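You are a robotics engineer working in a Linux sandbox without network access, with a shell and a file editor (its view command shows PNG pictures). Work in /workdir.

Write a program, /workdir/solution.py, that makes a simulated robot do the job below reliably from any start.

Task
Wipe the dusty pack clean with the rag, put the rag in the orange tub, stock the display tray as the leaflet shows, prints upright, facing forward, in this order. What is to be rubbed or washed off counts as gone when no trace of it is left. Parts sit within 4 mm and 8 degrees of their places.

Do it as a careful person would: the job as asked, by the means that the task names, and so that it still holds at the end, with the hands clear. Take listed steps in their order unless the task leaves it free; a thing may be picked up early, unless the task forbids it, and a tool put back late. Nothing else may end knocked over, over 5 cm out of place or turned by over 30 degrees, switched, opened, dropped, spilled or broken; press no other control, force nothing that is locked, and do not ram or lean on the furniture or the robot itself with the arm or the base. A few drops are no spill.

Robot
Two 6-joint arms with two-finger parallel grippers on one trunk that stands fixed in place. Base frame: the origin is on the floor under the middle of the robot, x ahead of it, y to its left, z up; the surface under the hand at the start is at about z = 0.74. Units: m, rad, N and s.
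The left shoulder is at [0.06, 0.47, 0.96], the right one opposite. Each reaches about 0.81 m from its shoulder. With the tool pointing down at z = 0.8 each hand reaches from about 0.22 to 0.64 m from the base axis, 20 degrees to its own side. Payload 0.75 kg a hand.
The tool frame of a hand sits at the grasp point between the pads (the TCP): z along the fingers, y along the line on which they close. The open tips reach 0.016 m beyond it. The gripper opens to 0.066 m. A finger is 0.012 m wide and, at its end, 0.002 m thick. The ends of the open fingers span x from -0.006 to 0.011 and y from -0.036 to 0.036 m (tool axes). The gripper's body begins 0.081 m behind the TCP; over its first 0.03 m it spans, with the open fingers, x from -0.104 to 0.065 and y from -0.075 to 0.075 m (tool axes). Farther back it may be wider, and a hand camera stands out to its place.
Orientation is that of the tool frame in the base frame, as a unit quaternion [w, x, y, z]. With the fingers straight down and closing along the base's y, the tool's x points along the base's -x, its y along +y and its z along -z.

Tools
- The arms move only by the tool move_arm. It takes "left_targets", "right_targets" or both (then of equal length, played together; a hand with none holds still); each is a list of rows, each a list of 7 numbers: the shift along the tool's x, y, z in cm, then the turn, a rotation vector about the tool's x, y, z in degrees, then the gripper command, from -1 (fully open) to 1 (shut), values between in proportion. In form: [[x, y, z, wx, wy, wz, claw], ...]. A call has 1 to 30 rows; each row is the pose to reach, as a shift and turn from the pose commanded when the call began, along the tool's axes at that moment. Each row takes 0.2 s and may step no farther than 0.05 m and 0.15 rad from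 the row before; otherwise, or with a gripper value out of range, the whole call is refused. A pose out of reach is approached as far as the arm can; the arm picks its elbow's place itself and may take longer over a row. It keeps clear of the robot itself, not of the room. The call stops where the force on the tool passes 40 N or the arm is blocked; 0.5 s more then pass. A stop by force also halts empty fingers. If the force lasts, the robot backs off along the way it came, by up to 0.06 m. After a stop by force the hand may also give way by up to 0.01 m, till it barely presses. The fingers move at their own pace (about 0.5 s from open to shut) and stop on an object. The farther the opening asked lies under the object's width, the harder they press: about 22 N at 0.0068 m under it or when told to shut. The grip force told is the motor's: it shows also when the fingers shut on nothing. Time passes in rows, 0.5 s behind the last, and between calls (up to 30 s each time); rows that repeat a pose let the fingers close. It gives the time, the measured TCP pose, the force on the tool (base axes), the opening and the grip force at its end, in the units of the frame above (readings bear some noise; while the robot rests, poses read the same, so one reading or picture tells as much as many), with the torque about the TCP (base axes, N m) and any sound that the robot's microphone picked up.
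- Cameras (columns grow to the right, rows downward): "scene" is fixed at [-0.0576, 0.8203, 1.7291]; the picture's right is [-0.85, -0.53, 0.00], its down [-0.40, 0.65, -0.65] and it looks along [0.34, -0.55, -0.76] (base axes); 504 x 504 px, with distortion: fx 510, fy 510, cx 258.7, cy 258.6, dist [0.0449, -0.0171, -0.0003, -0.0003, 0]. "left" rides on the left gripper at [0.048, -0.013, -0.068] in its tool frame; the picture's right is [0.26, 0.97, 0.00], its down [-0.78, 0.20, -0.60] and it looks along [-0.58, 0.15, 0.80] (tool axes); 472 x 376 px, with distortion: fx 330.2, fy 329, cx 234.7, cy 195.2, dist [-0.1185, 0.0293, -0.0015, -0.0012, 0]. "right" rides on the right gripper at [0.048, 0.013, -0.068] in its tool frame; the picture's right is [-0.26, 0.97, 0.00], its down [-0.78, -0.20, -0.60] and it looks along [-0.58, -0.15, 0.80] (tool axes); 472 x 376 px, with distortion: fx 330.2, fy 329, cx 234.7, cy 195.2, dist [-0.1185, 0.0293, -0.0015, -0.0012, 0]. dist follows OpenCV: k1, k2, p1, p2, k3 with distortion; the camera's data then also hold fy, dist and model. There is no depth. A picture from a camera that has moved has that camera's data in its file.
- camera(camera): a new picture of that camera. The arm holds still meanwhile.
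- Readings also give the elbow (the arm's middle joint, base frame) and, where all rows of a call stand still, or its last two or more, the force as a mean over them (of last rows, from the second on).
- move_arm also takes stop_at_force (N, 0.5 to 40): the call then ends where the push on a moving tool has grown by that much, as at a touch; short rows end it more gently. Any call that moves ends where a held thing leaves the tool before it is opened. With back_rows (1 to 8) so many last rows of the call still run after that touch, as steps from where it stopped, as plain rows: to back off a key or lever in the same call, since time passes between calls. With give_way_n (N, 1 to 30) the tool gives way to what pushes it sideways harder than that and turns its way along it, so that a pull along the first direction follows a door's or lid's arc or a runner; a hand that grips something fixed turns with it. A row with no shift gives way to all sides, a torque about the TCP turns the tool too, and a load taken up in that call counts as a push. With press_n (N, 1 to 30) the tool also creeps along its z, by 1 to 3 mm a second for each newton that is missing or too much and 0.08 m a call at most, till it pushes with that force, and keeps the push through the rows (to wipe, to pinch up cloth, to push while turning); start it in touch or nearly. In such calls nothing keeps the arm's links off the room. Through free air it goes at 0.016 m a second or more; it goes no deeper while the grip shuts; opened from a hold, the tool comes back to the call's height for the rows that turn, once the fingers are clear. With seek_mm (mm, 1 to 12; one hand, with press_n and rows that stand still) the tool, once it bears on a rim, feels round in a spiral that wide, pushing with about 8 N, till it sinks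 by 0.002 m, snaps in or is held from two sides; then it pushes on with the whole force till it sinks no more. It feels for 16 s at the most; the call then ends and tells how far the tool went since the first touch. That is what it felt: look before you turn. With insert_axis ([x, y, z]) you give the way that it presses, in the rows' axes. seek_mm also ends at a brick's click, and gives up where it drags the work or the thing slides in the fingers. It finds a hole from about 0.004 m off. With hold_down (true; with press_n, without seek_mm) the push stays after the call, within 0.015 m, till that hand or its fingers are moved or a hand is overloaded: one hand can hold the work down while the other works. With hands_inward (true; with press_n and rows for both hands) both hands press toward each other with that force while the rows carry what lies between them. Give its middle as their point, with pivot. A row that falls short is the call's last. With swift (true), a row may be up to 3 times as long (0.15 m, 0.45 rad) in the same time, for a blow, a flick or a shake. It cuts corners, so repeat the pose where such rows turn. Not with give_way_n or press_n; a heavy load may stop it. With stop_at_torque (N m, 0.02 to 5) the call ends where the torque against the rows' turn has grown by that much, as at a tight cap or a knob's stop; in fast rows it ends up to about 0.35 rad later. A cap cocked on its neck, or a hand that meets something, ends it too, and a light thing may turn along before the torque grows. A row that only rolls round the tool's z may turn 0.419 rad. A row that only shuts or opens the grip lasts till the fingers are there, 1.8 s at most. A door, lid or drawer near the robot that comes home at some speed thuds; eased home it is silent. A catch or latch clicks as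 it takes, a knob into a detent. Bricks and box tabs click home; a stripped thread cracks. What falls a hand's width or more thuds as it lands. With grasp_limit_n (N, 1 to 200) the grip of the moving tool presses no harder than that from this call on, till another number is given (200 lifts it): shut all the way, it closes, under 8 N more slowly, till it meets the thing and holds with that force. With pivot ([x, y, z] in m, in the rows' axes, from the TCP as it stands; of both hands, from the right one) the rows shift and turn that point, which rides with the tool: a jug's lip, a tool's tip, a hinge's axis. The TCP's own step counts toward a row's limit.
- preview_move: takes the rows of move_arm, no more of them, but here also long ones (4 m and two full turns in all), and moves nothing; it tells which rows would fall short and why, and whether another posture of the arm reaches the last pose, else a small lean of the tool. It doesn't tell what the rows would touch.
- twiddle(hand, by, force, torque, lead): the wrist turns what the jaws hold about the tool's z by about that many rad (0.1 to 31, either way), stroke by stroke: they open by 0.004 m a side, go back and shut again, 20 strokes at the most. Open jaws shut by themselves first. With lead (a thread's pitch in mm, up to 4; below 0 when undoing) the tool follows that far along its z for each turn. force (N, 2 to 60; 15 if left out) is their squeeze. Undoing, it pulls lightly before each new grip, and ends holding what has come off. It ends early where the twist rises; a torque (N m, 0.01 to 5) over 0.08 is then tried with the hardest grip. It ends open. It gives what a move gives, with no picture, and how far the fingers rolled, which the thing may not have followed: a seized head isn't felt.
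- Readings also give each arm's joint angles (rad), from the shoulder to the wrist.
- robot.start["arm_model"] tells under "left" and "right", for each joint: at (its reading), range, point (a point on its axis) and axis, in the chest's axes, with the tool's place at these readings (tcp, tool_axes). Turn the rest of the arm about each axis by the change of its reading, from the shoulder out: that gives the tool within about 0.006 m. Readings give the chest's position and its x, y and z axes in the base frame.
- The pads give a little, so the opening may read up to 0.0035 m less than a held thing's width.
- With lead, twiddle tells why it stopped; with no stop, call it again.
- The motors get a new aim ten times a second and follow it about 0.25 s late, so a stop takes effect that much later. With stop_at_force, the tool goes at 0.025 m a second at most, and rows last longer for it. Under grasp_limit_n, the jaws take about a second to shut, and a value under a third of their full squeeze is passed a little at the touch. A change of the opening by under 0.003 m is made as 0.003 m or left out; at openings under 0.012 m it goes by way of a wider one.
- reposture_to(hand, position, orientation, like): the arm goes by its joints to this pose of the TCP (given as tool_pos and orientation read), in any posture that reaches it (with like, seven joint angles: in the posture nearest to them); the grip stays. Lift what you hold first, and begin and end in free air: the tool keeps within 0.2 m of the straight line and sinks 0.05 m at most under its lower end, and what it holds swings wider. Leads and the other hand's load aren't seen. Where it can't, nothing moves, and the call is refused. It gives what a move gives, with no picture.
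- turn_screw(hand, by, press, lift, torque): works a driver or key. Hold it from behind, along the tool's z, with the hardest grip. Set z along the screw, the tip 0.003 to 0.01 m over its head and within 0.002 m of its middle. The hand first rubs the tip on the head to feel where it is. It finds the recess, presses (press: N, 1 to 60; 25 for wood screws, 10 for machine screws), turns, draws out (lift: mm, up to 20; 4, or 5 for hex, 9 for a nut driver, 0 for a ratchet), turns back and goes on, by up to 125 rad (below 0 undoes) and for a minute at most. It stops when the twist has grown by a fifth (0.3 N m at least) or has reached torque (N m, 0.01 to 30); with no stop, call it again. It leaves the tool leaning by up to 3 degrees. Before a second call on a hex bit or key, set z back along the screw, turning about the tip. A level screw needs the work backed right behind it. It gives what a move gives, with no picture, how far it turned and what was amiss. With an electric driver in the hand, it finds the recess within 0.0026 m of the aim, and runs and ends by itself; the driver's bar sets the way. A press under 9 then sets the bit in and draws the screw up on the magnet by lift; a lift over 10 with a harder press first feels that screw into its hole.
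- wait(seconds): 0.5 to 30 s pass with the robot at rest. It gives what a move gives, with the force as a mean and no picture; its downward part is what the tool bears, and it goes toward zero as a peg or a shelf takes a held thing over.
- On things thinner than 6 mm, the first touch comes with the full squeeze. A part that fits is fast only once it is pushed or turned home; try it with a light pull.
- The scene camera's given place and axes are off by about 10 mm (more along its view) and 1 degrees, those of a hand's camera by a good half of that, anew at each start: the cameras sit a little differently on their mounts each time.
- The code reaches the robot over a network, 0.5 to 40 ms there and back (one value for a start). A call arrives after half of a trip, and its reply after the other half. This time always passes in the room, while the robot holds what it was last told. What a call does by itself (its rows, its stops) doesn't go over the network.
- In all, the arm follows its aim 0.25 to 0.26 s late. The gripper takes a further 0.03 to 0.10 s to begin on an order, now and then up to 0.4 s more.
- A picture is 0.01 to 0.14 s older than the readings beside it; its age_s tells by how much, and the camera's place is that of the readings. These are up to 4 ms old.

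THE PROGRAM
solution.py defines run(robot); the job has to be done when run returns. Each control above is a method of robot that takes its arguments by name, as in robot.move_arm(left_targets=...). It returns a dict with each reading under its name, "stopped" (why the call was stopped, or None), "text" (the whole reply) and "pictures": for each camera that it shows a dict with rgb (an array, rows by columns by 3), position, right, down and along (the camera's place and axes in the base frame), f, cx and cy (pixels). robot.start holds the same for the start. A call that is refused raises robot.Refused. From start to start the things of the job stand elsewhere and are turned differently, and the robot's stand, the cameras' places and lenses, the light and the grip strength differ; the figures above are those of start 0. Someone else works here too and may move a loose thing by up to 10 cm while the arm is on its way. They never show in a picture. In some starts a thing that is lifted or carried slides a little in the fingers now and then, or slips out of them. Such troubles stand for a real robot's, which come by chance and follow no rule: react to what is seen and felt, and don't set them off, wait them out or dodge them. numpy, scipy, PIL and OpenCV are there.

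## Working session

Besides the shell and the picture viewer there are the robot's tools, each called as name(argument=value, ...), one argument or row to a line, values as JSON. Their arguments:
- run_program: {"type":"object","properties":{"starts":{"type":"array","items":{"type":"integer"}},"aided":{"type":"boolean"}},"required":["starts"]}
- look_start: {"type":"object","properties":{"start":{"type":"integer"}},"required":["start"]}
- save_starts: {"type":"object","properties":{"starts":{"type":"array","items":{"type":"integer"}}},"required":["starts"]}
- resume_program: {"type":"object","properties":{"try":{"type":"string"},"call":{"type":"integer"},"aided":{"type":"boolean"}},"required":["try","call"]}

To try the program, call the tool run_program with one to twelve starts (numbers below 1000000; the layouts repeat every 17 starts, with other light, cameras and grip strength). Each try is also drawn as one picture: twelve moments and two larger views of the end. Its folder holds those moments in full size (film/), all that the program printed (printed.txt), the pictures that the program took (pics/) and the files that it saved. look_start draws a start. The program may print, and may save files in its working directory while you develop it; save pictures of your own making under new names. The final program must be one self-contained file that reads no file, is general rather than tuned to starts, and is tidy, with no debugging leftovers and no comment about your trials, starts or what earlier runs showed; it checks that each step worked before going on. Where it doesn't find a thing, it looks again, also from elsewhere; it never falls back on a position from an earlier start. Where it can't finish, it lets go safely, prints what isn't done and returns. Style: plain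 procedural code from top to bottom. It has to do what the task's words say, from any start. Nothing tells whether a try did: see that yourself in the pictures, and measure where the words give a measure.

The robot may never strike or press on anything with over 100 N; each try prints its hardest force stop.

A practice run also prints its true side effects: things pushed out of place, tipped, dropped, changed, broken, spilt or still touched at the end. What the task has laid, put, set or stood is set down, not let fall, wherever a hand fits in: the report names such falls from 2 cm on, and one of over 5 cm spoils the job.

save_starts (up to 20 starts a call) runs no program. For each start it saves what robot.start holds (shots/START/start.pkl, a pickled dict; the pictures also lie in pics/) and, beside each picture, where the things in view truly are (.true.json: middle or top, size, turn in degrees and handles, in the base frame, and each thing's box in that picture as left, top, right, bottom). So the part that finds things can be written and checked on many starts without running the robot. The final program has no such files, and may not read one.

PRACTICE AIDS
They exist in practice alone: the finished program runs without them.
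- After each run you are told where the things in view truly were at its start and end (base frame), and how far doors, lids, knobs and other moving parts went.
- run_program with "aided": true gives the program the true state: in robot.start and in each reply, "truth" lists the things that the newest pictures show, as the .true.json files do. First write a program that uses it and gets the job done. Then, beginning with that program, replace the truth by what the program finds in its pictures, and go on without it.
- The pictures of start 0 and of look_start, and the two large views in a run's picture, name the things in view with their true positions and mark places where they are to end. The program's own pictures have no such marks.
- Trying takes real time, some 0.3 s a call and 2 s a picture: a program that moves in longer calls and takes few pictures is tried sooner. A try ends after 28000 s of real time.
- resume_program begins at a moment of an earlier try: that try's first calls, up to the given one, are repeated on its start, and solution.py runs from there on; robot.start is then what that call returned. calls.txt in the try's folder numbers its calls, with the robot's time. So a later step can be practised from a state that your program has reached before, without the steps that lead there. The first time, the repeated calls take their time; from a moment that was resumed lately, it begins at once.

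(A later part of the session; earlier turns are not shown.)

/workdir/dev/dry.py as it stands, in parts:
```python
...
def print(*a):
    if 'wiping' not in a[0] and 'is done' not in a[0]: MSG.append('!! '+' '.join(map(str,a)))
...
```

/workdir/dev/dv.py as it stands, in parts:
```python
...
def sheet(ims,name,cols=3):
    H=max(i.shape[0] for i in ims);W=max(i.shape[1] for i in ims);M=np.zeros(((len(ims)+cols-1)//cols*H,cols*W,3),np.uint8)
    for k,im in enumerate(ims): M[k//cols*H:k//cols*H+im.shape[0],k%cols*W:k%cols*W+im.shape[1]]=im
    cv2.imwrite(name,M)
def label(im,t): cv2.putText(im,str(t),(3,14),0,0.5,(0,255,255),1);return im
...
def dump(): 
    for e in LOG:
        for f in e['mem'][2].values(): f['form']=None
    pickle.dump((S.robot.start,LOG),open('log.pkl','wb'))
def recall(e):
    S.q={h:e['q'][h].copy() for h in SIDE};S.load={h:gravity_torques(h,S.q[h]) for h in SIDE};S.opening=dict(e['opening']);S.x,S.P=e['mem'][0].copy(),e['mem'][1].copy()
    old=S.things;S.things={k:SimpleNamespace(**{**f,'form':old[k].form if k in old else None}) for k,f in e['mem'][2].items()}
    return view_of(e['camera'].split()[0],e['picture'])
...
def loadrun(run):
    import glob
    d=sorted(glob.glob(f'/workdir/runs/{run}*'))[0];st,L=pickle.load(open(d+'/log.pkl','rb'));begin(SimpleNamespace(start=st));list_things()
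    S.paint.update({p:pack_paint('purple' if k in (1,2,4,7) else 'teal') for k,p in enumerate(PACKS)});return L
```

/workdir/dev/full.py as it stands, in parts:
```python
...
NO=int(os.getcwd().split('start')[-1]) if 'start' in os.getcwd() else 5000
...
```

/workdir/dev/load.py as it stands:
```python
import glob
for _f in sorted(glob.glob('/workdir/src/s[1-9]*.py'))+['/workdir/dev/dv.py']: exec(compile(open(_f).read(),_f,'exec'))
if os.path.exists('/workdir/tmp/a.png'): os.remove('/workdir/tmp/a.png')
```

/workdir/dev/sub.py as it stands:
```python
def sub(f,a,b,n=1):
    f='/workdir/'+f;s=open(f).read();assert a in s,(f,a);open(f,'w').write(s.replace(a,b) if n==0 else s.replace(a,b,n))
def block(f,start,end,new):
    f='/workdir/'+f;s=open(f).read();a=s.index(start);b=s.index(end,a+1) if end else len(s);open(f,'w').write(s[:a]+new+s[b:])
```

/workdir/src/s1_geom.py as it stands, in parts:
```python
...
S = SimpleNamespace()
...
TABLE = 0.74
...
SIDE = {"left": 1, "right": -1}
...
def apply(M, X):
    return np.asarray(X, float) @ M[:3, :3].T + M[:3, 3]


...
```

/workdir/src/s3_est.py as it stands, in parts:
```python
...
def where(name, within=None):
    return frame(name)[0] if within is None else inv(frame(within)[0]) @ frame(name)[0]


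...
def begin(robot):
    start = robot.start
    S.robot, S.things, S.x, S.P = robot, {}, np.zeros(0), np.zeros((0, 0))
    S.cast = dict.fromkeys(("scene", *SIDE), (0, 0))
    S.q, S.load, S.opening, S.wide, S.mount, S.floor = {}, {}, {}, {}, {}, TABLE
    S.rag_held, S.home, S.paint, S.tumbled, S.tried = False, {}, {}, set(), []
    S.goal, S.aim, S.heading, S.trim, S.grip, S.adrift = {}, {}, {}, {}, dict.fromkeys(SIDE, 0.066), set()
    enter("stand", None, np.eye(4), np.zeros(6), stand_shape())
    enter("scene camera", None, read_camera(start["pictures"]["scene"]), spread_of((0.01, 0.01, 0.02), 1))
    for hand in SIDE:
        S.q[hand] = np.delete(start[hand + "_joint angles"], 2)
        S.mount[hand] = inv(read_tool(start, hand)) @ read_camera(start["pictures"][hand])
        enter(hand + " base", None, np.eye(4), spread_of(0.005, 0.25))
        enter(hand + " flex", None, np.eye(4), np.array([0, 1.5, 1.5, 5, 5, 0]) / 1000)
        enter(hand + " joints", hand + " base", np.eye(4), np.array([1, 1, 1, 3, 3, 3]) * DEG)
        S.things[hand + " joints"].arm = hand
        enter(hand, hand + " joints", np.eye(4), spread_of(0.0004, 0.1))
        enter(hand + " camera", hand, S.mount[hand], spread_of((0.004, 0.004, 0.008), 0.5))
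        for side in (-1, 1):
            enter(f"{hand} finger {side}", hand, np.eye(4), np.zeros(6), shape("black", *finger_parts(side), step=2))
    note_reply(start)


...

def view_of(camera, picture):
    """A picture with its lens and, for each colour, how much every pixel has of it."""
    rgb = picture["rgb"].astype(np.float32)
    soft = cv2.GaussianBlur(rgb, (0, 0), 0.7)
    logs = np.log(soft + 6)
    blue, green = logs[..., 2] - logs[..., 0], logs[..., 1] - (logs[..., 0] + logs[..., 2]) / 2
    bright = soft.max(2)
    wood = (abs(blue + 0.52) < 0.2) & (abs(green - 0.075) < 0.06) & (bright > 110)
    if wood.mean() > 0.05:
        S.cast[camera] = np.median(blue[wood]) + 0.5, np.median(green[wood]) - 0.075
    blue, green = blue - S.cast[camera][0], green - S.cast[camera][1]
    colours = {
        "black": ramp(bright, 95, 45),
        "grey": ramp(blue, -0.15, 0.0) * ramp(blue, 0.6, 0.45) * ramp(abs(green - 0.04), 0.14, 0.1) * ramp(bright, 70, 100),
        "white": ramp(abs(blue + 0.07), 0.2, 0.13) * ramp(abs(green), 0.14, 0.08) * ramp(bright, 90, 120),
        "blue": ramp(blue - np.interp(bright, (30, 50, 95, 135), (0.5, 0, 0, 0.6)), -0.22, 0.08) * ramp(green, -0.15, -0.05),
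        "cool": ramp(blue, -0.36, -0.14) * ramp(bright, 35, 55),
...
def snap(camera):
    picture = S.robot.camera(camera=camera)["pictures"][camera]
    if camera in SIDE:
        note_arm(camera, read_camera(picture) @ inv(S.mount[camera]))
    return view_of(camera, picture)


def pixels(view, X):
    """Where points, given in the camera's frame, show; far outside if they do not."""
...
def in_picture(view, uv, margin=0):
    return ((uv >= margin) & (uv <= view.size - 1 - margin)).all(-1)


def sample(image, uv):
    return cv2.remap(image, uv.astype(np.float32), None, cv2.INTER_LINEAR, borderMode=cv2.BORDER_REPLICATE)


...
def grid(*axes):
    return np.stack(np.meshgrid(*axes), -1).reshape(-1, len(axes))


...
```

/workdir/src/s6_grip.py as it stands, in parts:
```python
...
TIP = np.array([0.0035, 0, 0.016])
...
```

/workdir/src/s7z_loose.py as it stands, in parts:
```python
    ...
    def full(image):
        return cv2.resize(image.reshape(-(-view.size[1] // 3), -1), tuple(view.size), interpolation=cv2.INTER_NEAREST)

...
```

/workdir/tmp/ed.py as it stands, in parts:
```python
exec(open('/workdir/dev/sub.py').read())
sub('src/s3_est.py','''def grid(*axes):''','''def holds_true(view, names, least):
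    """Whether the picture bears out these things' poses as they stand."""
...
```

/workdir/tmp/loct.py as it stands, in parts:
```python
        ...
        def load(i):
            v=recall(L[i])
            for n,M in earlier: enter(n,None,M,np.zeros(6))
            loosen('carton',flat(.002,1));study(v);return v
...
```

View /workdir/tmp/a.png

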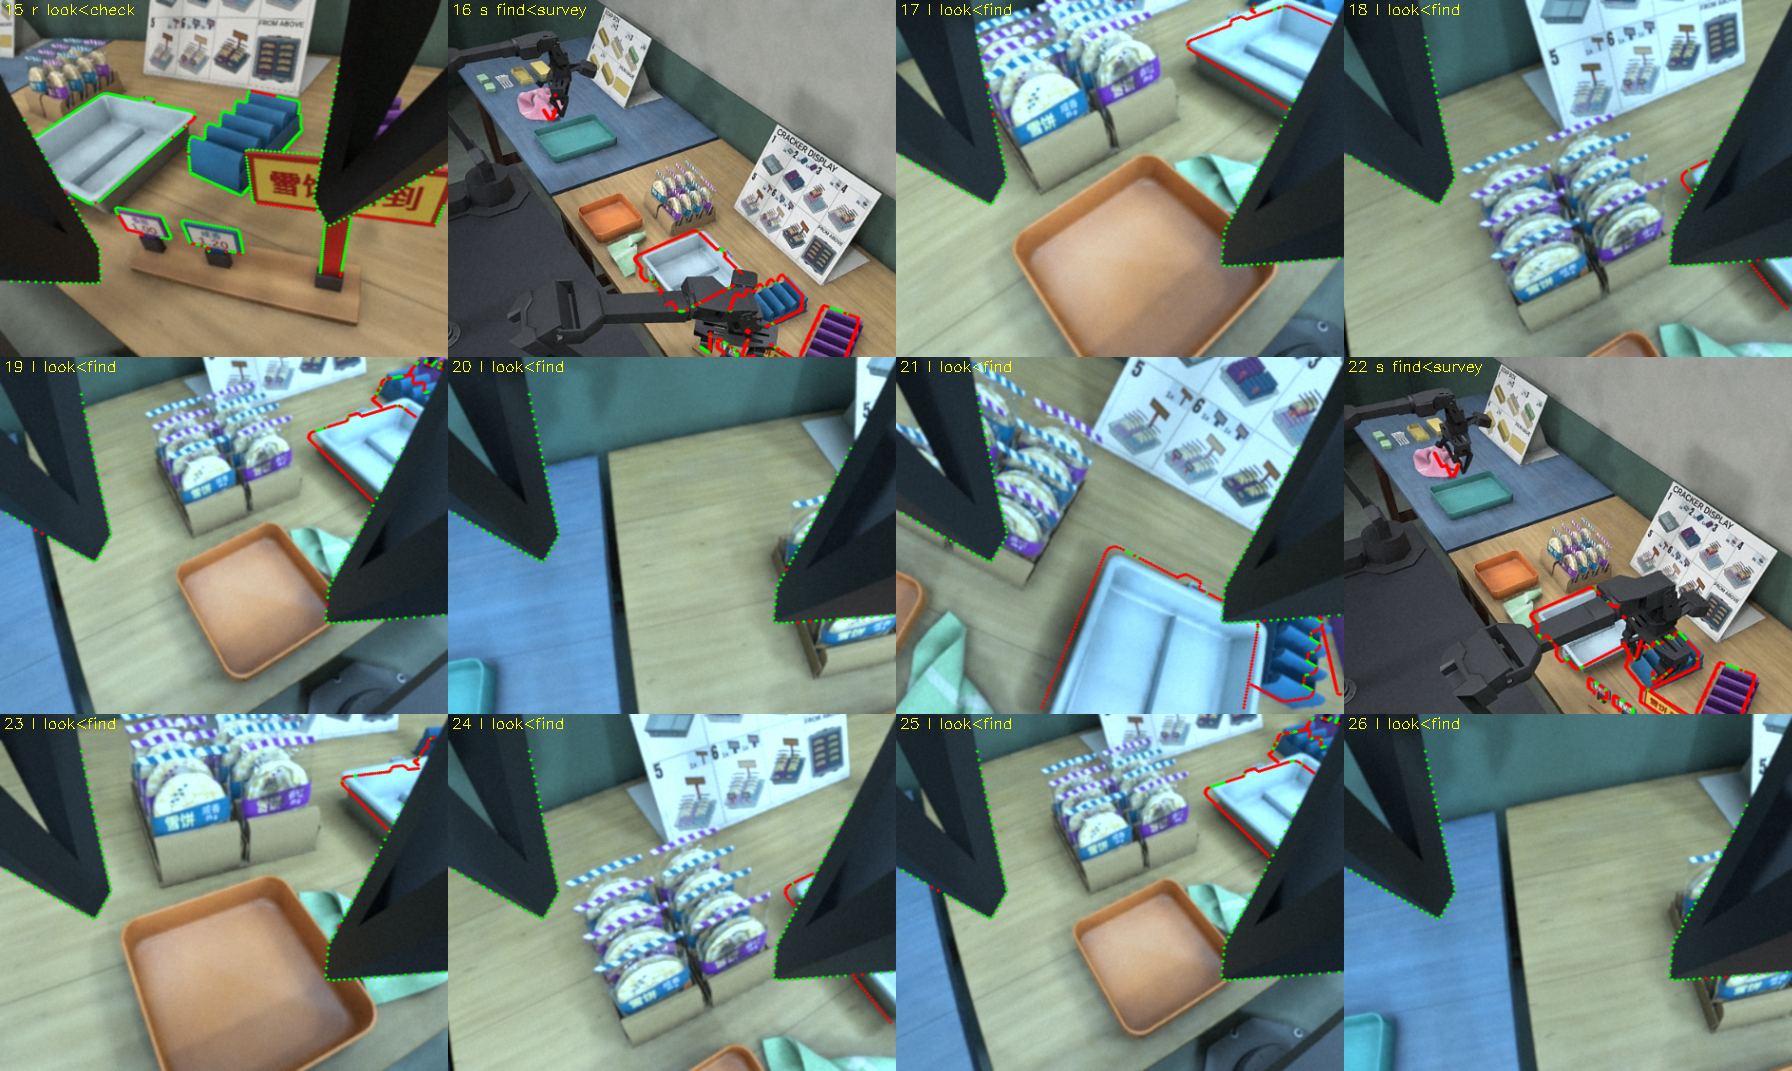

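```bash
cd /workdir; cat > tmp/cast.py <<'E'
exec(open('/workdir/dev/load.py').read())
def mode(v):
    X=np.c_[grid(np.arange(.3,.8,.006),np.arange(-.66,.42,.006))];X=np.c_[X,np.full(len(X),TABLE)]
    uv=pixels(v,apply(inv(where(v.camera)),X));uv=uv[in_picture(v,uv)]
    if len(uv)<50: return np.nan,np.nan,0,0
    c=sample(cv2.GaussianBlur(v.rgb,(0,0),1),uv[None])[0];c=c[c.max(1)>90];l=np.log(c+6)
    P=np.c_[l[:,2]-l[:,0],l[:,1]-(l[:,0]+l[:,2])/2]
    Q=P[::max(1,len(P)//600)]/(.06,.025);d=cdist(Q,Q)<1;k=d.sum(1).argmax()
    return (*(np.median(Q[d[k]],0)*(.06,.025)-(-.5,.075)),d[k].mean(),len(c))
for d in sorted(glob.glob('/workdir/runs/02[6-8]_*')):
    L=loadrun(os.path.basename(d));out=''
    for cam in ('left','right','scene'):
        I=[e for e in L[:45] if e['camera'].startswith(cam)]
        R=np.array([mode(recall(e)) for e in I[:9]])
        out+=f" | {cam[0]} first {R[0,0]:+.2f} {R[0,1]:+.2f} {R[0,2]:.2f} {R[0,3]:.0f} med {np.nanmedian(R[:,0]):+.2f} {np.nanmedian(R[:,1]):+.2f} ptp {np.nanmax(R[:,0])-np.nanmin(R[:,0]):.2f}"
    print(d[-4:],out)
E
python3 tmp/cast.py; ls shots | wc -l
```

```text
2006  | l first -0.15 +0.00 0.49 3744 med -0.14 +0.00 ptp 0.69 | r first -0.10 +0.01 0.62 3064 med -0.10 +0.01 ptp 0.70 | s first -0.05 +0.00 0.44 12378 med -0.05 -0.00 ptp 0.01
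2008  | l first -0.03 +0.01 0.38 3929 med -0.02 +0.01 ptp 0.69 | r first -0.06 +0.02 0.69 3093 med -0.06 +0.02 ptp 0.70 | s first -0.17 -0.02 0.42 11677 med -0.17 -0.02 ptp 0.01
2009  | l first -0.10 +0.05 0.67 3167 med -0.09 +0.04 ptp 0.68 | r first +0.03 +0.01 0.50 3124 med -0.00 +0.02 ptp 0.68 | s first -0.04 +0.02 0.46 12992 med -0.04 +0.02 ptp 0.01
2010  | l first +0.04 -0.00 0.50 3699 med +0.05 -0.01 ptp 0.68 | r first +0.06 +0.01 0.55 3414 med +0.04 +0.01 ptp 0.69 | s first +0.02 -0.01 0.50 11697 med +0.02 -0.01 ptp 0.01
2011  | l first -0.06 -0.00 0.20 3409 med -0.06 +0.00 ptp 0.69 | r first -0.03 +0.00 0.50 3261 med -0.05 +0.00 ptp 0.69 | s first +0.00 +0.03 0.42 12343 med +0.00 +0.03 ptp 0.01
2013  | l first -0.10 +0.02 0.37 3806 med -0.09 +0.02 ptp 0.67 | r first -0.04 +0.00 0.49 3303 med -0.08 +0.01 ptp 0.05 | s first -0.04 +0.01 0.41 8780 med -0.05 +0.01 ptp 0.02
2014  | l first -0.02 +0.01 0.51 3597 med +0.00 -0.00 ptp 0.69 | r first +0.10 -0.01 0.53 3403 med +0.05 -0.00 ptp 0.68 | s first +0.10 -0.00 0.56 9424 med +0.09 -0.00 ptp 0.01
2015  | l first -0.13 +0.02 0.65 3507 med -0.12 +0.02 ptp 0.03 | r first -0.11 +0.03 0.57 3005 med -0.10 +0.03 ptp 0.02 | s first -0.18 +0.01 0.45 10681 med -0.18 +0.01 ptp 0.01
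2017  | l first +0.06 -0.00 0.26 2753 med +0.03 +0.01 ptp 0.67 | r first +0.15 +0.01 0.46 3427 med +0.14 +0.00 ptp 0.67 | s first +0.00 +0.02 0.49 12269 med +0.00 +0.02 ptp 0.01
2019  | l first +0.00 +0.01 0.48 3736 med +0.00 +0.00 ptp 0.68 | r first +0.04 +0.00 0.56 3127 med +0.04 -0.00 ptp 0.69 | s first +0.11 -0.03 0.46 10257 med +0.11 -0.03 ptp 0.01
2021  | l first +0.05 -0.00 0.47 3913 med +0.06 -0.01 ptp 0.67 | r first +0.02 -0.00 0.53 3426 med +0.02 -0.00 ptp 0.67 | s first -0.00 +0.01 0.46 10190 med +0.00 +0.01 ptp 0.01
2022  | l first +0.00 +0.03 0.33 3496 med +0.01 +0.03 ptp 0.69 | r first +0.09 +0.02 0.57 3483 med +0.08 +0.01 ptp 0.66 | s first +0.00 +0.02 0.55 9609 med +0.00 +0.02 ptp 0.01
1020  | l first +0.05 +0.01 0.54 2891 med +0.07 +0.01 ptp 0.03 | r first -0.02 +0.01 0.58 3340 med -0.02 +0.01 ptp 0.69 | s first +0.06 +0.01 0.42 11184 med +0.06 +0.00 ptp 0.01
1027  | l first -0.03 +0.03 0.38 3645 med -0.02 +0.03 ptp 0.04 | r first +0.04 +0.01 0.53 3076 med -0.01 +0.02 ptp 0.05 | s first +0.05 +0.01 0.54 11293 med +0.05 +0.01 ptp 0.01
1029  | l first -0.02 +0.02 0.62 3755 med -0.02 +0.02 ptp 0.03 | r first -0.08 +0.02 0.55 2969 med -0.08 +0.02 ptp 0.03 | s first -0.05 +0.01 0.47 13134 med -0.05 +0.01 ptp 0.01
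1031  | l first -0.00 +0.01 0.30 4274 med +0.01 +0.01 ptp 0.68 | r first +0.01 +0.01 0.51 3117 med +0.00 +0.00 ptp 0.67 | s first -0.03 +0.01 0.51 10821 med -0.03 +0.01 ptp 0.01
1042  | l first -0.10 +0.01 0.19 3214 med -0.09 +0.01 ptp 0.69 | r first -0.08 +0.02 0.45 3577 med -0.10 +0.02 ptp 0.68 | s first -0.07 +0.01 0.44 13174 med -0.07 +0.01 ptp 0.02
2008  | l first -0.03 +0.01 0.38 3955 med -0.01 +0.01 ptp 0.70 | r first -0.06 +0.02 0.67 3168 med -0.06 +0.01 ptp 0.70 | s first -0.17 -0.02 0.44 11665 med -0.17 -0.02 ptp 0.01
2013  | l first -0.11 +0.02 0.38 3809 med -0.09 +0.02 ptp 0.68 | r first -0.05 +0.00 0.49 3311 med -0.08 +0.01 ptp 0.04 | s first -0.05 +0.01 0.41 8782 med -0.05 +0.01 ptp 0.01
2019  | l first +0.00 +0.01 0.48 3738 med +0.00 +0.00 ptp 0.69 | r first +0.04 +0.00 0.56 3118 med +0.03 +0.00 ptp 0.69 | s first +0.11 -0.03 0.45 10248 med +0.11 -0.03 ptp 0.00
2021  | l first +0.05 -0.00 0.48 3922 med +0.06 -0.01 ptp 0.67 | r first +0.02 -0.00 0.52 3425 med +0.02 -0.01 ptp 0.67 | s first +0.00 +0.01 0.45 10192 med +0.00 +0.01 ptp 0.01
1004  | l first -0.04 +0.03 0.49 3416 med -0.03 +0.02 ptp 0.67 | r first -0.04 +0.01 0.65 3419 med -0.04 +0.01 ptp 0.65 | s first -0.08 +0.01 0.42 10041 med -0.08 +0.01 ptp 0.01
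1009  | l first +0.04 +0.01 0.54 2799 med +0.05 +0.00 ptp 0.68 | r first -0.00 +0.02 0.62 3224 med -0.01 +0.02 ptp 0.68 | s first -0.03 +0.03 0.47 11730 med -0.03 +0.03 ptp 0.01
1015  | l first -0.00 +0.01 0.53 3179 med +0.01 +0.01 ptp 0.67 | r first +0.01 +0.01 0.57 3350 med -0.00 +0.01 ptp 0.69 | s first -0.07 +0.01 0.40 10604 med -0.07 +0.01 ptp 0.01
1016  | l first -0.01 +0.02 0.50 3011 med +0.01 +0.01 ptp 0.69 | r first -0.00 +0.01 0.54 3130 med -0.03 +0.01 ptp 0.68 | s first -0.04 +0.01 0.51 11077 med -0.03 +0.01 ptp 0.01
1067  | l first +0.41 +0.05 0.46 3471 med +0.42 +0.05 ptp 0.03 | r first +0.04 +0.00 0.50 3496 med +0.03 +0.00 ptp 0.66 | s first +0.09 -0.01 0.45 11477 med +0.08 -0.01 ptp 0.01
2019  | l first -0.00 +0.01 0.48 3741 med +0.00 +0.01 ptp 0.69 | r first +0.03 +0.01 0.56 3124 med +0.03 +0.00 ptp 0.68 | s first +0.11 -0.03 0.43 10246 med +0.11 -0.03 ptp 0.01
17
```

save_starts(
  starts=[5000,5001,5002,5003,5004,5005,5006,5007,5008,5009,5010,5011,5012,5013,5014,5015,5016,5017,5018,5019],
)

```text
shots/5000: start.pkl, pics/000_scene.true.json, pics/000_right.true.json, pics/000_left.true.json
shots/5001: start.pkl, pics/000_scene.true.json, pics/000_right.true.json, pics/000_left.true.json
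shots/5002: start.pkl, pics/000_scene.true.json, pics/000_right.true.json, pics/000_left.true.json
shots/5003: start.pkl, pics/000_scene.true.json, pics/000_right.true.json, pics/000_left.true.json
shots/5004: start.pkl, pics/000_scene.true.json, pics/000_right.true.json, pics/000_left.true.json
shots/5005: start.pkl, pics/000_scene.true.json, pics/000_right.true.json, pics/000_left.true.json
shots/5006: start.pkl, pics/000_scene.true.json, pics/000_right.true.json, pics/000_left.true.json
shots/5007: start.pkl, pics/000_scene.true.json, pics/000_right.true.json, pics/000_left.true.json
shots/5008: start.pkl, pics/000_scene.true.json, pics/000_right.true.json, pics/000_left.true.json
shots/5009: start.pkl, pics/000_scene.true.json, pics/000_right.true.json, pics/000_left.true.json
shots/5010: start.pkl, pics/000_scene.true.json, pics/000_right.true.json, pics/000_left.true.json
shots/5011: start.pkl, pics/000_scene.true.json, pics/000_right.true.json, pics/000_left.true.json
shots/5012: start.pkl, pics/000_scene.true.json, pics/000_right.true.json, pics/000_left.true.json
shots/5013: start.pkl, pics/000_scene.true.json, pics/000_right.true.json, pics/000_left.true.json
shots/5014: start.pkl, pics/000_scene.true.json, pics/000_right.true.json, pics/000_left.true.json
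shots/5015: start.pkl, pics/000_scene.true.json, pics/000_right.true.json, pics/000_left.true.json
shots/5016: start.pkl, pics/000_scene.true.json, pics/000_right.true.json, pics/000_left.true.json
shots/5017: start.pkl, pics/000_scene.true.json, pics/000_right.true.json, pics/000_left.true.json
shots/5018: start.pkl, pics/000_scene.true.json, pics/000_right.true.json, pics/000_left.true.json
shots/5019: start.pkl, pics/000_scene.true.json, pics/000_right.true.json, pics/000_left.true.json
```

save_starts(
  starts=[5020,5021,5022,5023,5024,5025,5026,5027,5028,5029,5030,5031,5032,5033,5034,5035,5036,5037,5038,5039],
)

```text
shots/5020: start.pkl, pics/000_scene.true.json, pics/000_right.true.json, pics/000_left.true.json
shots/5021: start.pkl, pics/000_scene.true.json, pics/000_right.true.json, pics/000_left.true.json
shots/5022: start.pkl, pics/000_scene.true.json, pics/000_right.true.json, pics/000_left.true.json
shots/5023: start.pkl, pics/000_scene.true.json, pics/000_right.true.json, pics/000_left.true.json
shots/5024: start.pkl, pics/000_scene.true.json, pics/000_right.true.json, pics/000_left.true.json
shots/5025: start.pkl, pics/000_scene.true.json, pics/000_right.true.json, pics/000_left.true.json
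shots/5026: start.pkl, pics/000_scene.true.json, pics/000_right.true.json, pics/000_left.true.json
shots/5027: start.pkl, pics/000_scene.true.json, pics/000_right.true.json, pics/000_left.true.json
shots/5028: start.pkl, pics/000_scene.true.json, pics/000_right.true.json, pics/000_left.true.json
shots/5029: start.pkl, pics/000_scene.true.json, pics/000_right.true.json, pics/000_left.true.json
shots/5030: start.pkl, pics/000_scene.true.json, pics/000_right.true.json, pics/000_left.true.json
shots/5031: start.pkl, pics/000_scene.true.json, pics/000_right.true.json, pics/000_left.true.json
shots/5032: start.pkl, pics/000_scene.true.json, pics/000_right.true.json, pics/000_left.true.json
shots/5033: start.pkl, pics/000_scene.true.json, pics/000_right.true.json, pics/000_left.true.json
shots/5034: start.pkl, pics/000_scene.true.json, pics/000_right.true.json, pics/000_left.true.json
shots/5035: start.pkl, pics/000_scene.true.json, pics/000_right.true.json, pics/000_left.true.json
shots/5036: start.pkl, pics/000_scene.true.json, pics/000_right.true.json, pics/000_left.true.json
shots/5037: start.pkl, pics/000_scene.true.json, pics/000_right.true.json, pics/000_left.true.json
shots/5038: start.pkl, pics/000_scene.true.json, pics/000_right.true.json, pics/000_left.true.json
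shots/5039: start.pkl, pics/000_scene.true.json, pics/000_right.true.json, pics/000_left.true.json
```

save_starts(
  starts=[5040,5041,5042,5043,5044,5045,5046,5047,5048,5049,5050,5051,5052,5053,5054,5055,5056,5057,5058,5059],
)

```text
shots/5040: start.pkl, pics/000_scene.true.json, pics/000_right.true.json, pics/000_left.true.json
shots/5041: start.pkl, pics/000_scene.true.json, pics/000_right.true.json, pics/000_left.true.json
shots/5042: start.pkl, pics/000_scene.true.json, pics/000_right.true.json, pics/000_left.true.json
shots/5043: start.pkl, pics/000_scene.true.json, pics/000_right.true.json, pics/000_left.true.json
shots/5044: start.pkl, pics/000_scene.true.json, pics/000_right.true.json, pics/000_left.true.json
shots/5045: start.pkl, pics/000_scene.true.json, pics/000_right.true.json, pics/000_left.true.json
shots/5046: start.pkl, pics/000_scene.true.json, pics/000_right.true.json, pics/000_left.true.json
shots/5047: start.pkl, pics/000_scene.true.json, pics/000_right.true.json, pics/000_left.true.json
shots/5048: start.pkl, pics/000_scene.true.json, pics/000_right.true.json, pics/000_left.true.json
shots/5049: start.pkl, pics/000_scene.true.json, pics/000_right.true.json, pics/000_left.true.json
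shots/5050: start.pkl, pics/000_scene.true.json, pics/000_right.true.json, pics/000_left.true.json
shots/5051: start.pkl, pics/000_scene.true.json, pics/000_right.true.json, pics/000_left.true.json
shots/5052: start.pkl, pics/000_scene.true.json, pics/000_right.true.json, pics/000_left.true.json
shots/5053: start.pkl, pics/000_scene.true.json, pics/000_right.true.json, pics/000_left.true.json
shots/5054: start.pkl, pics/000_scene.true.json, pics/000_right.true.json, pics/000_left.true.json
shots/5055: start.pkl, pics/000_scene.true.json, pics/000_right.true.json, pics/000_left.true.json
shots/5056: start.pkl, pics/000_scene.true.json, pics/000_right.true.json, pics/000_left.true.json
shots/5057: start.pkl, pics/000_scene.true.json, pics/000_right.true.json, pics/000_left.true.json
shots/5058: start.pkl, pics/000_scene.true.json, pics/000_right.true.json, pics/000_left.true.json
shots/5059: start.pkl, pics/000_scene.true.json, pics/000_right.true.json, pics/000_left.true.json
```

save_starts(
  starts=[5060,5061,5062,5063,5064,5065,5066,5067,5068,5069,5070,5071,5072,5073,5074,5075,5076,5077,5078,5079],
)

```text
shots/5060: start.pkl, pics/000_scene.true.json, pics/000_right.true.json, pics/000_left.true.json
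shots/5061: start.pkl, pics/000_scene.true.json, pics/000_right.true.json, pics/000_left.true.json
shots/5062: start.pkl, pics/000_scene.true.json, pics/000_right.true.json, pics/000_left.true.json
shots/5063: start.pkl, pics/000_scene.true.json, pics/000_right.true.json, pics/000_left.true.json
shots/5064: start.pkl, pics/000_scene.true.json, pics/000_right.true.json, pics/000_left.true.json
shots/5065: start.pkl, pics/000_scene.true.json, pics/000_right.true.json, pics/000_left.true.json
shots/5066: start.pkl, pics/000_scene.true.json, pics/000_right.true.json, pics/000_left.true.json
shots/5067: start.pkl, pics/000_scene.true.json, pics/000_right.true.json, pics/000_left.true.json
shots/5068: start.pkl, pics/000_scene.true.json, pics/000_right.true.json, pics/000_left.true.json
shots/5069: start.pkl, pics/000_scene.true.json, pics/000_right.true.json, pics/000_left.true.json
shots/5070: start.pkl, pics/000_scene.true.json, pics/000_right.true.json, pics/000_left.true.json
shots/5071: start.pkl, pics/000_scene.true.json, pics/000_right.true.json, pics/000_left.true.json
shots/5072: start.pkl, pics/000_scene.true.json, pics/000_right.true.json, pics/000_left.true.json
shots/5073: start.pkl, pics/000_scene.true.json, pics/000_right.true.json, pics/000_left.true.json
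shots/5074: start.pkl, pics/000_scene.true.json, pics/000_right.true.json, pics/000_left.true.json
shots/5075: start.pkl, pics/000_scene.true.json, pics/000_right.true.json, pics/000_left.true.json
shots/5076: start.pkl, pics/000_scene.true.json, pics/000_right.true.json, pics/000_left.true.json
shots/5077: start.pkl, pics/000_scene.true.json, pics/000_right.true.json, pics/000_left.true.json
shots/5078: start.pkl, pics/000_scene.true.json, pics/000_right.true.json, pics/000_left.true.json
shots/5079: start.pkl, pics/000_scene.true.json, pics/000_right.true.json, pics/000_left.true.json
```

```bash
cd /workdir && cat > tmp/cast2.py <<'E'
exec(open('/workdir/dev/load.py').read())
def dark(p):
    c=cv2.GaussianBlur(p['rgb'].astype(np.float32),(0,0),2).reshape(-1,3);b=c.max(1);c=c[(b>15)&(b<65)];l=np.log(c+6)
    return np.median(l[:,2]-l[:,0]),np.median(l[:,1]-(l[:,0]+l[:,2])/2),np.median(c.max(1))
def mode(v,ys=(-.66,.42),xs=(.3,.8)):
    X=np.c_[grid(np.arange(*xs,.006),np.arange(*ys,.006))];X=np.c_[X,np.full(len(X),TABLE)]
    uv=pixels(v,apply(inv(where(v.camera)),X));uv=uv[in_picture(v,uv)]
    c=sample(cv2.GaussianBlur(v.rgb,(0,0),1),uv[None])[0];c=c[c.max(1)>80];l=np.log(c+6)
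    P=np.c_[l[:,2]-l[:,0],l[:,1]-(l[:,0]+l[:,2])/2];st=max(1,len(P)//600)
    Q=P[::st]/(.06,.025);d=cdist(Q,Q)<1;k=d.sum(1).argmax()
    return (*(np.median(Q[d[k]],0)*(.06,.025)-(-.5,.075)),np.median(c[::st][d[k]].max(1)))
def noise(p):
    g=p['rgb'].astype(np.float32).mean(2);h=g-cv2.blur(g,(3,3));e=np.hypot(*np.gradient(cv2.GaussianBlur(g,(0,0),.6)));e2=np.hypot(*np.gradient(cv2.GaussianBlur(g,(0,0),3)))
    return 1.48*np.median(abs(h)),np.percentile(e,99.5)/np.percentile(e2,99.5)
R={}
starts=[(d.split('/')[-1],pickle.load(open(d+'/start.pkl','rb'))) for d in sorted(glob.glob('/workdir/shots/*'))]+[('1067',pickle.load(open('/workdir/runs/028_start1067/log.pkl','rb'))[0])]
for n,st in starts:
    begin(SimpleNamespace(start=st))
    for cam in ('left','right','scene'):
        p=st['pictures'][cam];v=view_of(cam,p)
        R[n,cam]=np.r_[mode(v,(.55,1.1)) if cam=='left' else mode(v),dark(p),noise(p)]
pickle.dump(R,open('tmp/cast2.pkl','wb'))
for cam in ('left','right','scene'):
    K=[k for k in R if k[1]==cam];A=np.array([R[k] for k in K]);med=np.median(A,0);sd=1.48*np.median(abs(A-med),0)
    print(cam,'med',med,'sd',sd,'\n min',A.min(0),'max',A.max(0))
    for k,a in zip(K,A):
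        if (abs(a-med)>3.2*sd).any(): print('  ',k[0],a)
E
python3 tmp/cast2.py
```

```text
left med [  0.83  -0.05 131.56  -0.05   0.02  32.22   1.1    2.85] sd [ 0.07  0.01 14.65  0.08  0.01  3.95  0.49  0.45] 
 min [-0.04 -0.08 96.66 -0.21 -0.02 24.77  0.6   2.11] max [  1.23   0.02 186.81   0.4    0.08  41.94   2.41   3.8 ]
   5 [ -0.02   0.01 169.97  -0.12   0.03  31.4    0.88   3.06]
   5003 [  0.07   0.   144.89  -0.     0.03  29.24   0.99   2.57]
   5020 [  0.09  -0.01 165.81   0.03   0.01  28.8    0.82   2.45]
   5037 [  0.16   0.01 186.81   0.13   0.02  39.07   1.48   3.25]
   5054 [  0.07  -0.01 184.56  -0.01   0.01  38.16   2.14   3.5 ]
   5071 [ -0.04   0.02 153.95  -0.08   0.04  26.91   2.3    3.41]
   5075 [  0.82  -0.08 153.91  -0.06  -0.02  36.02   0.77   2.46]
   1067 [  1.23   0.   181.85   0.4    0.08  41.76   1.53   2.22]
right med [  0.07  -0.   157.81  -0.1    0.03  29.58   1.26   2.84] sd [ 0.19  0.02 15.71  0.09  0.01  3.01  0.57  0.39] 
 min [ -0.16  -0.05 122.94  -0.28  -0.    22.94   0.71   2.19] max [  0.77   0.03 198.05   0.07   0.05  38.38   2.25   3.71]
   10 [  0.68  -0.02 168.88  -0.04   0.04  29.67   1.26   3.56]
   2 [  0.69  -0.01 195.16  -0.04   0.05  35.06   1.7    3.04]
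   5004 [  0.74  -0.04 158.85   0.02   0.02  26.25   1.1    3.24]
   5010 [  0.68  -0.03 154.97  -0.04   0.02  28.11   1.75   2.84]
   5012 [  0.67  -0.03 149.9   -0.09   0.02  28.28   1.7    2.63]
   5020 [  0.68  -0.04 149.55  -0.03   0.02  23.6    0.77   2.61]
   5034 [  0.7   -0.03 190.98  -0.05   0.03  32.66   1.59   2.77]
   5044 [  0.68  -0.04 198.05  -0.02   0.01  38.04   1.1    2.82]
   5046 [  0.7   -0.03 190.64  -0.02   0.02  29.71   1.32   3.65]
   5055 [  0.66  -0.03 147.41  -0.06   0.02  27.74   1.48   2.61]
   5059 [  0.7   -0.03 171.66  -0.04   0.03  30.63   1.81   2.82]
   5065 [  0.67  -0.03 189.35  -0.05   0.03  30.47   0.93   3.03]
   5078 [  0.77  -0.03 190.32   0.05   0.02  34.19   1.86   2.44]
   6 [  0.67  -0.03 157.02  -0.04   0.02  29.99   1.1    2.98]
scene med [ -0.     0.01 163.17   0.01   0.01  47.75   1.53   3.49] sd [ 0.07  0.01 15.69  0.07  0.01  4.35  0.57  0.33] 
 min [ -0.17  -0.03 128.61  -0.17  -0.03  38.31   0.82   2.92] max [  0.12   0.04 201.96   0.14   0.04  57.53   2.47   4.  ]
   5043 [ -0.06  -0.03 191.25  -0.1   -0.03  43.78   2.14   4.  ]
```

```bash
cd /workdir && python3 - <<'E'
exec(open('dev/sub.py').read())
sub('src/s3_est.py','''def view_of(camera, picture):''','''def hues(rgb):
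    """How much bluer than red, and how much greener than both, these colours are."""
    logs = np.log(rgb + 6)
    return logs[..., 2] - logs[..., 0], logs[..., 1] - (logs[..., 0] + logs[..., 2]) / 2


def rough_cast(picture):
    """A camera's colour cast as the robot's own dark grey parts show it; the table's wood refines that."""
    rgb = cv2.GaussianBlur(picture["rgb"].astype(np.float32), (0, 0), 2)
    return np.median(hues(rgb[abs(rgb.max(2) - 40) < 25]), axis=1) + (0.04, -0.015)


def view_of(camera, picture):''')
sub('src/s3_est.py','''    logs = np.log(soft + 6)
    blue, green = logs[..., 2] - logs[..., 0], logs[..., 1] - (logs[..., 0] + logs[..., 2]) / 2
    bright = soft.max(2)
    wood = (abs(blue + 0.52) < 0.2) & (abs(green - 0.075) < 0.06) & (bright > 110)
''','''    (blue, green), bright, rough = hues(soft), soft.max(2), S.rough_cast[camera]
    wood = (abs(blue - rough[0] + 0.5) < 0.18) & (abs(green - rough[1] - 0.075) < 0.05) & (bright > 110)
''')
sub('src/s3_est.py','''    S.cast = dict.fromkeys(("scene", *SIDE), (0, 0))
''','''    S.rough_cast = {camera: rough_cast(picture) for camera, picture in start["pictures"].items()}
    S.cast = dict(S.rough_cast)
''')
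E
cat > tmp/cast3.py <<'E'
exec(open('/workdir/dev/load.py').read())
for d in sorted(glob.glob('/workdir/runs/02[78]_*')):
    L=loadrun(os.path.basename(d));out='';C={c:[] for c in S.cast}
    for e in L[:45]:
        c=e['camera'].split()[0];view_of(c,e['picture']);C[c].append(S.cast[c])
    for c in C: A=np.array(C[c]);out+=f" | {c[0]} {S.rough_cast[c]} {np.median(A,0)} {np.ptp(A,axis=0)}"
    print(d[-4:],out)
E
python3 tmp/cast3.py
cat > dev/x4.py <<'E'

# dev experiment: pictures within the first passes
_glide4=glide;PASS=[0]
def glide(hand,goals,*a,**k):
    if S.rag_held and len(goals)>15 and NO==2019:
        PASS[0]+=1
        for i in range(0,len(goals),4):
            _glide4(hand,goals[i:i+4] if i else goals[:1],*a,**k);snap('right');snap('scene')
            if not i: _glide4(hand,goals[1:4],*a,**k);snap('right');snap('scene')
        if PASS[0]==2: raise Done
    else: _glide4(hand,goals,*a,**k)
E
./mk.sh dev/dv.py dev/hook.py dev/full.py dev/x4.py
```

```text
1020  | s [ 0.12 -0.01] [ 0.08 -0.  ] [0. 0.] | r [-0.07  0.  ] [-0.   -0.01] [0.06 0.01] | l [0.04 0.01] [ 0.09 -0.  ] [0.07 0.01]
1027  | s [ 0.11 -0.01] [0.05 0.01] [0. 0.] | r [-0.05  0.03] [0.   0.02] [0.06 0.01] | l [0.01 0.03] [-0.    0.02] [0.05 0.01]
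1029  | s [-0.01 -0.  ] [-0.03  0.01] [0.01 0.  ] | r [-0.16  0.02] [-0.07  0.01] [0.04 0.01] | l [-0.04  0.02] [0.   0.01] [0.05 0.02]
1031  | s [-0.01 -0.01] [-0.03  0.01] [0.01 0.  ] | r [-0.09  0.02] [-0.01  0.01] [0.05 0.02] | l [-0.01  0.02] [0.02 0.01] [0.07 0.01]
1042  | s [-0.02 -0.01] [-0.08  0.01] [0.01 0.  ] | r [-0.11  0.03] [-0.09  0.02] [0.04 0.01] | l [-0.11  0.02] [-0.07  0.02] [0.07 0.02]
2008  | s [-0.12 -0.04] [-0.16 -0.02] [0. 0.] | r [-0.09  0.01] [-0.06  0.01] [0.05 0.03] | l [-0.01  0.01] [-0.  0.] [0.07 0.02]
2013  | s [-0.01 -0.  ] [-0.04  0.01] [0.01 0.  ] | r [-0.15  0.01] [-0.08  0.01] [0.05 0.01] | l [-0.06  0.02] [-0.08  0.01] [0.05 0.01]
2019  | s [ 0.18 -0.03] [ 0.11 -0.03] [0. 0.] | r [0.01 0.  ] [ 0.04 -0.  ] [0.05 0.02] | l [0.02 0.01] [0.02 0.  ] [0.05 0.02]
2021  | s [0.05 0.01] [-0.    0.02] [0. 0.] | r [-0.07 -0.  ] [ 0.   -0.01] [0.07 0.02] | l [ 0.1  -0.01] [ 0.08 -0.01] [0.06 0.01]
1004  | s [-0.04 -0.02] [-0.07  0.  ] [0. 0.] | r [-0.09  0.01] [-0.02  0.  ] [0.06 0.02] | l [-0.08  0.01] [-0.01  0.01] [0.07 0.02]
1009  | s [0.04 0.01] [-0.02  0.03] [0.01 0.  ] | r [-0.01  0.02] [0.01 0.01] [0.06 0.02] | l [0.05 0.01] [ 0.07 -0.  ] [0.06 0.02]
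1015  | s [ 0.03 -0.02] [-0.05  0.  ] [0. 0.] | r [-0.01  0.01] [0.01 0.  ] [0.07 0.02] | l [-0.02  0.01] [0.02 0.  ] [0.05 0.02]
1016  | s [ 0.01 -0.  ] [-0.02  0.01] [0. 0.] | r [-0.05  0.02] [-0.02  0.01] [0.06 0.01] | l [0.05 0.04] [0.02 0.02] [0.05 0.02]
1067  | s [ 0.14 -0.02] [ 0.09 -0.01] [0. 0.] | r [-0.02 -0.  ] [ 0.05 -0.  ] [0.03 0.01] | l [0.44 0.06] [0.44 0.04] [0.01 0.01]
2019  | s [ 0.18 -0.03] [ 0.11 -0.03] [0. 0.] | r [0.01 0.  ] [ 0.04 -0.  ] [0.05 0.01] | l [0.02 0.01] [0.02 0.  ] [0.05 0.02]
```

run_program(
  starts=[2019,1067],
  aided=true,
)

```text
start 2019: the program ran to its end; ended at 153 s after 121 calls; force stops 0; side effects: ct rag is still touched; picture: runs/033_start2019/film.png
truly, at the start (base frame, m): rag middle [0.332, 0.112, 0.752], its own corners [[0.418, 0.166, 0.747], [0.359, 0.109, 0.743], [0.275, 0.022, 0.743], [0.288, 0.169, 0.743]], 50% lying open; dusty pack middle [0.513, 0.148, 0.804], turned -93.0 degrees; tub top [0.35, 0.269, 0.744], turned -89.0 degrees; display tray middle [0.439, -0.092, 0.767], turned -90.0 degrees; purple rack middle [0.606, -0.473, 0.767], turned 118.0 degrees; new sweet cracker pack middle [0.555, 0.246, 0.804], turned -93.0 degrees; new sweet cracker pack middle [0.591, 0.244, 0.804], turned -93.0 degrees; new sweet cracker pack middle [0.621, 0.142, 0.804], turned -93.0 degrees; purple price ticket middle [0.337, -0.298, 0.785], turned -76.0 degrees; blue rack middle [0.55, -0.295, 0.767], turned -95.0 degrees; new salted cracker pack middle [0.519, 0.248, 0.804], turned -93.0 degrees; new salted cracker pack middle [0.549, 0.146, 0.804], turned -93.0 degrees; new salted cracker pack middle [0.585, 0.144, 0.804], turned -93.0 degrees; new salted cracker pack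 middle [0.627, 0.242, 0.804], turned -93.0 degrees; blue price ticket middle [0.357, -0.376, 0.785], turned -76.0 degrees; red sign middle [0.387, -0.482, 0.83], turned -76.0 degrees
truly, at the end (base frame, m): rag middle [0.48, 0.172, 0.847], its own corners [[0.516, 0.107, 0.855], [0.494, 0.161, 0.836], [0.468, 0.175, 0.772], [0.49, 0.224, 0.83]], 22% lying open; dusty pack middle [0.538, 0.138, 0.804], turned -88.0 degrees; tub top [0.35, 0.269, 0.744], turned -89.0 degrees; display tray middle [0.439, -0.092, 0.767], turned -90.0 degrees; purple rack middle [0.606, -0.473, 0.767], turned 118.0 degrees; new sweet cracker pack middle [0.57, 0.239, 0.804], turned -88.0 degrees; new sweet cracker pack middle [0.606, 0.24, 0.804], turned -88.0 degrees; new sweet cracker pack middle [0.646, 0.141, 0.804], turned -88.0 degrees; purple price ticket middle [0.337, -0.298, 0.785], turned -76.0 degrees; blue rack middle [0.55, -0.295, 0.767], turned -95.0 degrees; new salted cracker pack middle [0.534, 0.238, 0.804], turned -88.0 degrees; new salted cracker pack middle [0.574, 0.139, 0.804], turned -88.0 degrees; new salted cracker pack middle [0.61, 0.14, 0.804], turned -88.0 degrees; new salted cracker pack middle [0.642, 0.241, 0.804], turned -88.0 degrees; blue price ticket middle [0.357, -0.376, 0.785], turned -76.0 degrees; red sign middle [0.387, -0.482, 0.83], turned -76.0 degrees
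pa? ra? pa? pa? pa? ti? ra? pa? pa? pa? pa? ti? si?

start 1067: the program ran to its end; ended at 220 s after 105 calls; force stops 0; side effects: none; picture: runs/033_start1067/film.png
truly, at the start (base frame, m): rag middle [0.332, 0.112, 0.752], its own corners [[0.418, 0.166, 0.747], [0.359, 0.109, 0.743], [0.275, 0.022, 0.743], [0.288, 0.169, 0.743]], 50% lying open; dusty pack middle [0.514, 0.148, 0.804], turned -93.0 degrees; display tray middle [0.439, -0.092, 0.767], turned -90.0 degrees; purple rack middle [0.606, -0.473, 0.767], turned 118.0 degrees; new sweet cracker pack middle [0.555, 0.246, 0.804], turned -93.0 degrees; new sweet cracker pack middle [0.591, 0.244, 0.804], turned -93.0 degrees; new sweet cracker pack middle [0.621, 0.142, 0.804], turned -93.0 degrees; purple price ticket middle [0.337, -0.298, 0.785], turned -76.0 degrees; blue rack middle [0.55, -0.295, 0.767], turned -95.0 degrees; new salted cracker pack middle [0.519, 0.248, 0.804], turned -93.0 degrees; new salted cracker pack middle [0.549, 0.146, 0.804], turned -93.0 degrees; new salted cracker pack middle [0.585, 0.144, 0.804], turned -93.0 degrees; new salted cracker pack middle [0.627, 0.242, 0.804], turned -93.0 degrees; blue price ticket middle [0.357, -0.376, 0.785], turned -76.0 degrees; red sign middle [0.387, -0.482, 0.83], turned -76.0 degrees; orange tub middle [0.35, 0.269, 0.76], turned -89.0 degrees
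truly, at the end (base frame, m): rag middle [0.367, 0.281, 0.759], its own corners [[0.396, 0.221, 0.747], [0.383, 0.268, 0.752], [0.276, 0.269, 0.747], [0.363, 0.343, 0.747]], 43% lying open; dusty pack middle [0.526, 0.138, 0.804], turned -89.0 degrees; tub top [0.35, 0.269, 0.744], turned -89.0 degrees; display tray middle [0.439, -0.092, 0.767], turned -90.0 degrees; purple rack middle [0.606, -0.473, 0.767], turned 118.0 degrees; new sweet cracker pack middle [0.56, 0.239, 0.804], turned -89.0 degrees; new sweet cracker pack middle [0.596, 0.24, 0.804], turned -89.0 degrees; new sweet cracker pack middle [0.634, 0.14, 0.804], turned -89.0 degrees; purple price ticket middle [0.337, -0.298, 0.785], turned -76.0 degrees; blue rack middle [0.55, -0.295, 0.767], turned -95.0 degrees; new salted cracker pack middle [0.524, 0.239, 0.804], turned -89.0 degrees; new salted cracker pack middle [0.562, 0.139, 0.804], turned -89.0 degrees; new salted cracker pack middle [0.598, 0.14, 0.804], turned -89.0 degrees; new salted cracker pack middle [0.632, 0.24, 0.804], turned -89.0 degrees; blue price ticket middle [0.357, -0.376, 0.785], turned -76.0 degrees; red sign middle [0.387, -0.482, 0.83], turned -76.0 degrees
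pa? ra? pa? pa? pa? ti? ra? pa? pa? pa? pa? ti? si?
```

```bash
cd /workdir; for d in runs/033*; do echo -n "${d:5} "; grep wiped $d/notes.txt | sed -E 's/.*wiped ([^|]*)\|.*/\1;/' | tr -d '\n'; echo; done; python3 - <<'E'
exec(open('/workdir/dev/load.py').read())
L=loadrun('033_start2019');I=[i for i,e in enumerate(L) if e['tag'].startswith('glide') and e['camera'][0]=='r']
ims=[]
for i in I:
    v=recall(L[i]);im=v.picture['rgb'][:,:,::-1].copy()
    T=[t for t in L[i]['reply'].get('truth',[])]
    for u in pixels(v,apply(where('left',v.camera),[TIP])): cv2.circle(im,tuple(np.int32(u).tolist()),2,(0,0,255),-1)
    ims.append(label(cv2.resize(np.ascontiguousarray(im[::-1,::-1][110:350,110:350]),None,fx=1.55,fy=1.55,interpolation=cv2.INTER_CUBIC),f"{i} {(apply(where('left','pack 4'),TIP)*1000).round()}"))
sheet(ims,'tmp/a.png',5)
E
```

```text
033_start1067 14.0 0.10 1.8 ;13.3 0.10 5.8 ;16.6 0.11 3.5 ;17.6 0.12 1.3 ;
033_start2019 14.0 0.46 8.3 ;
```

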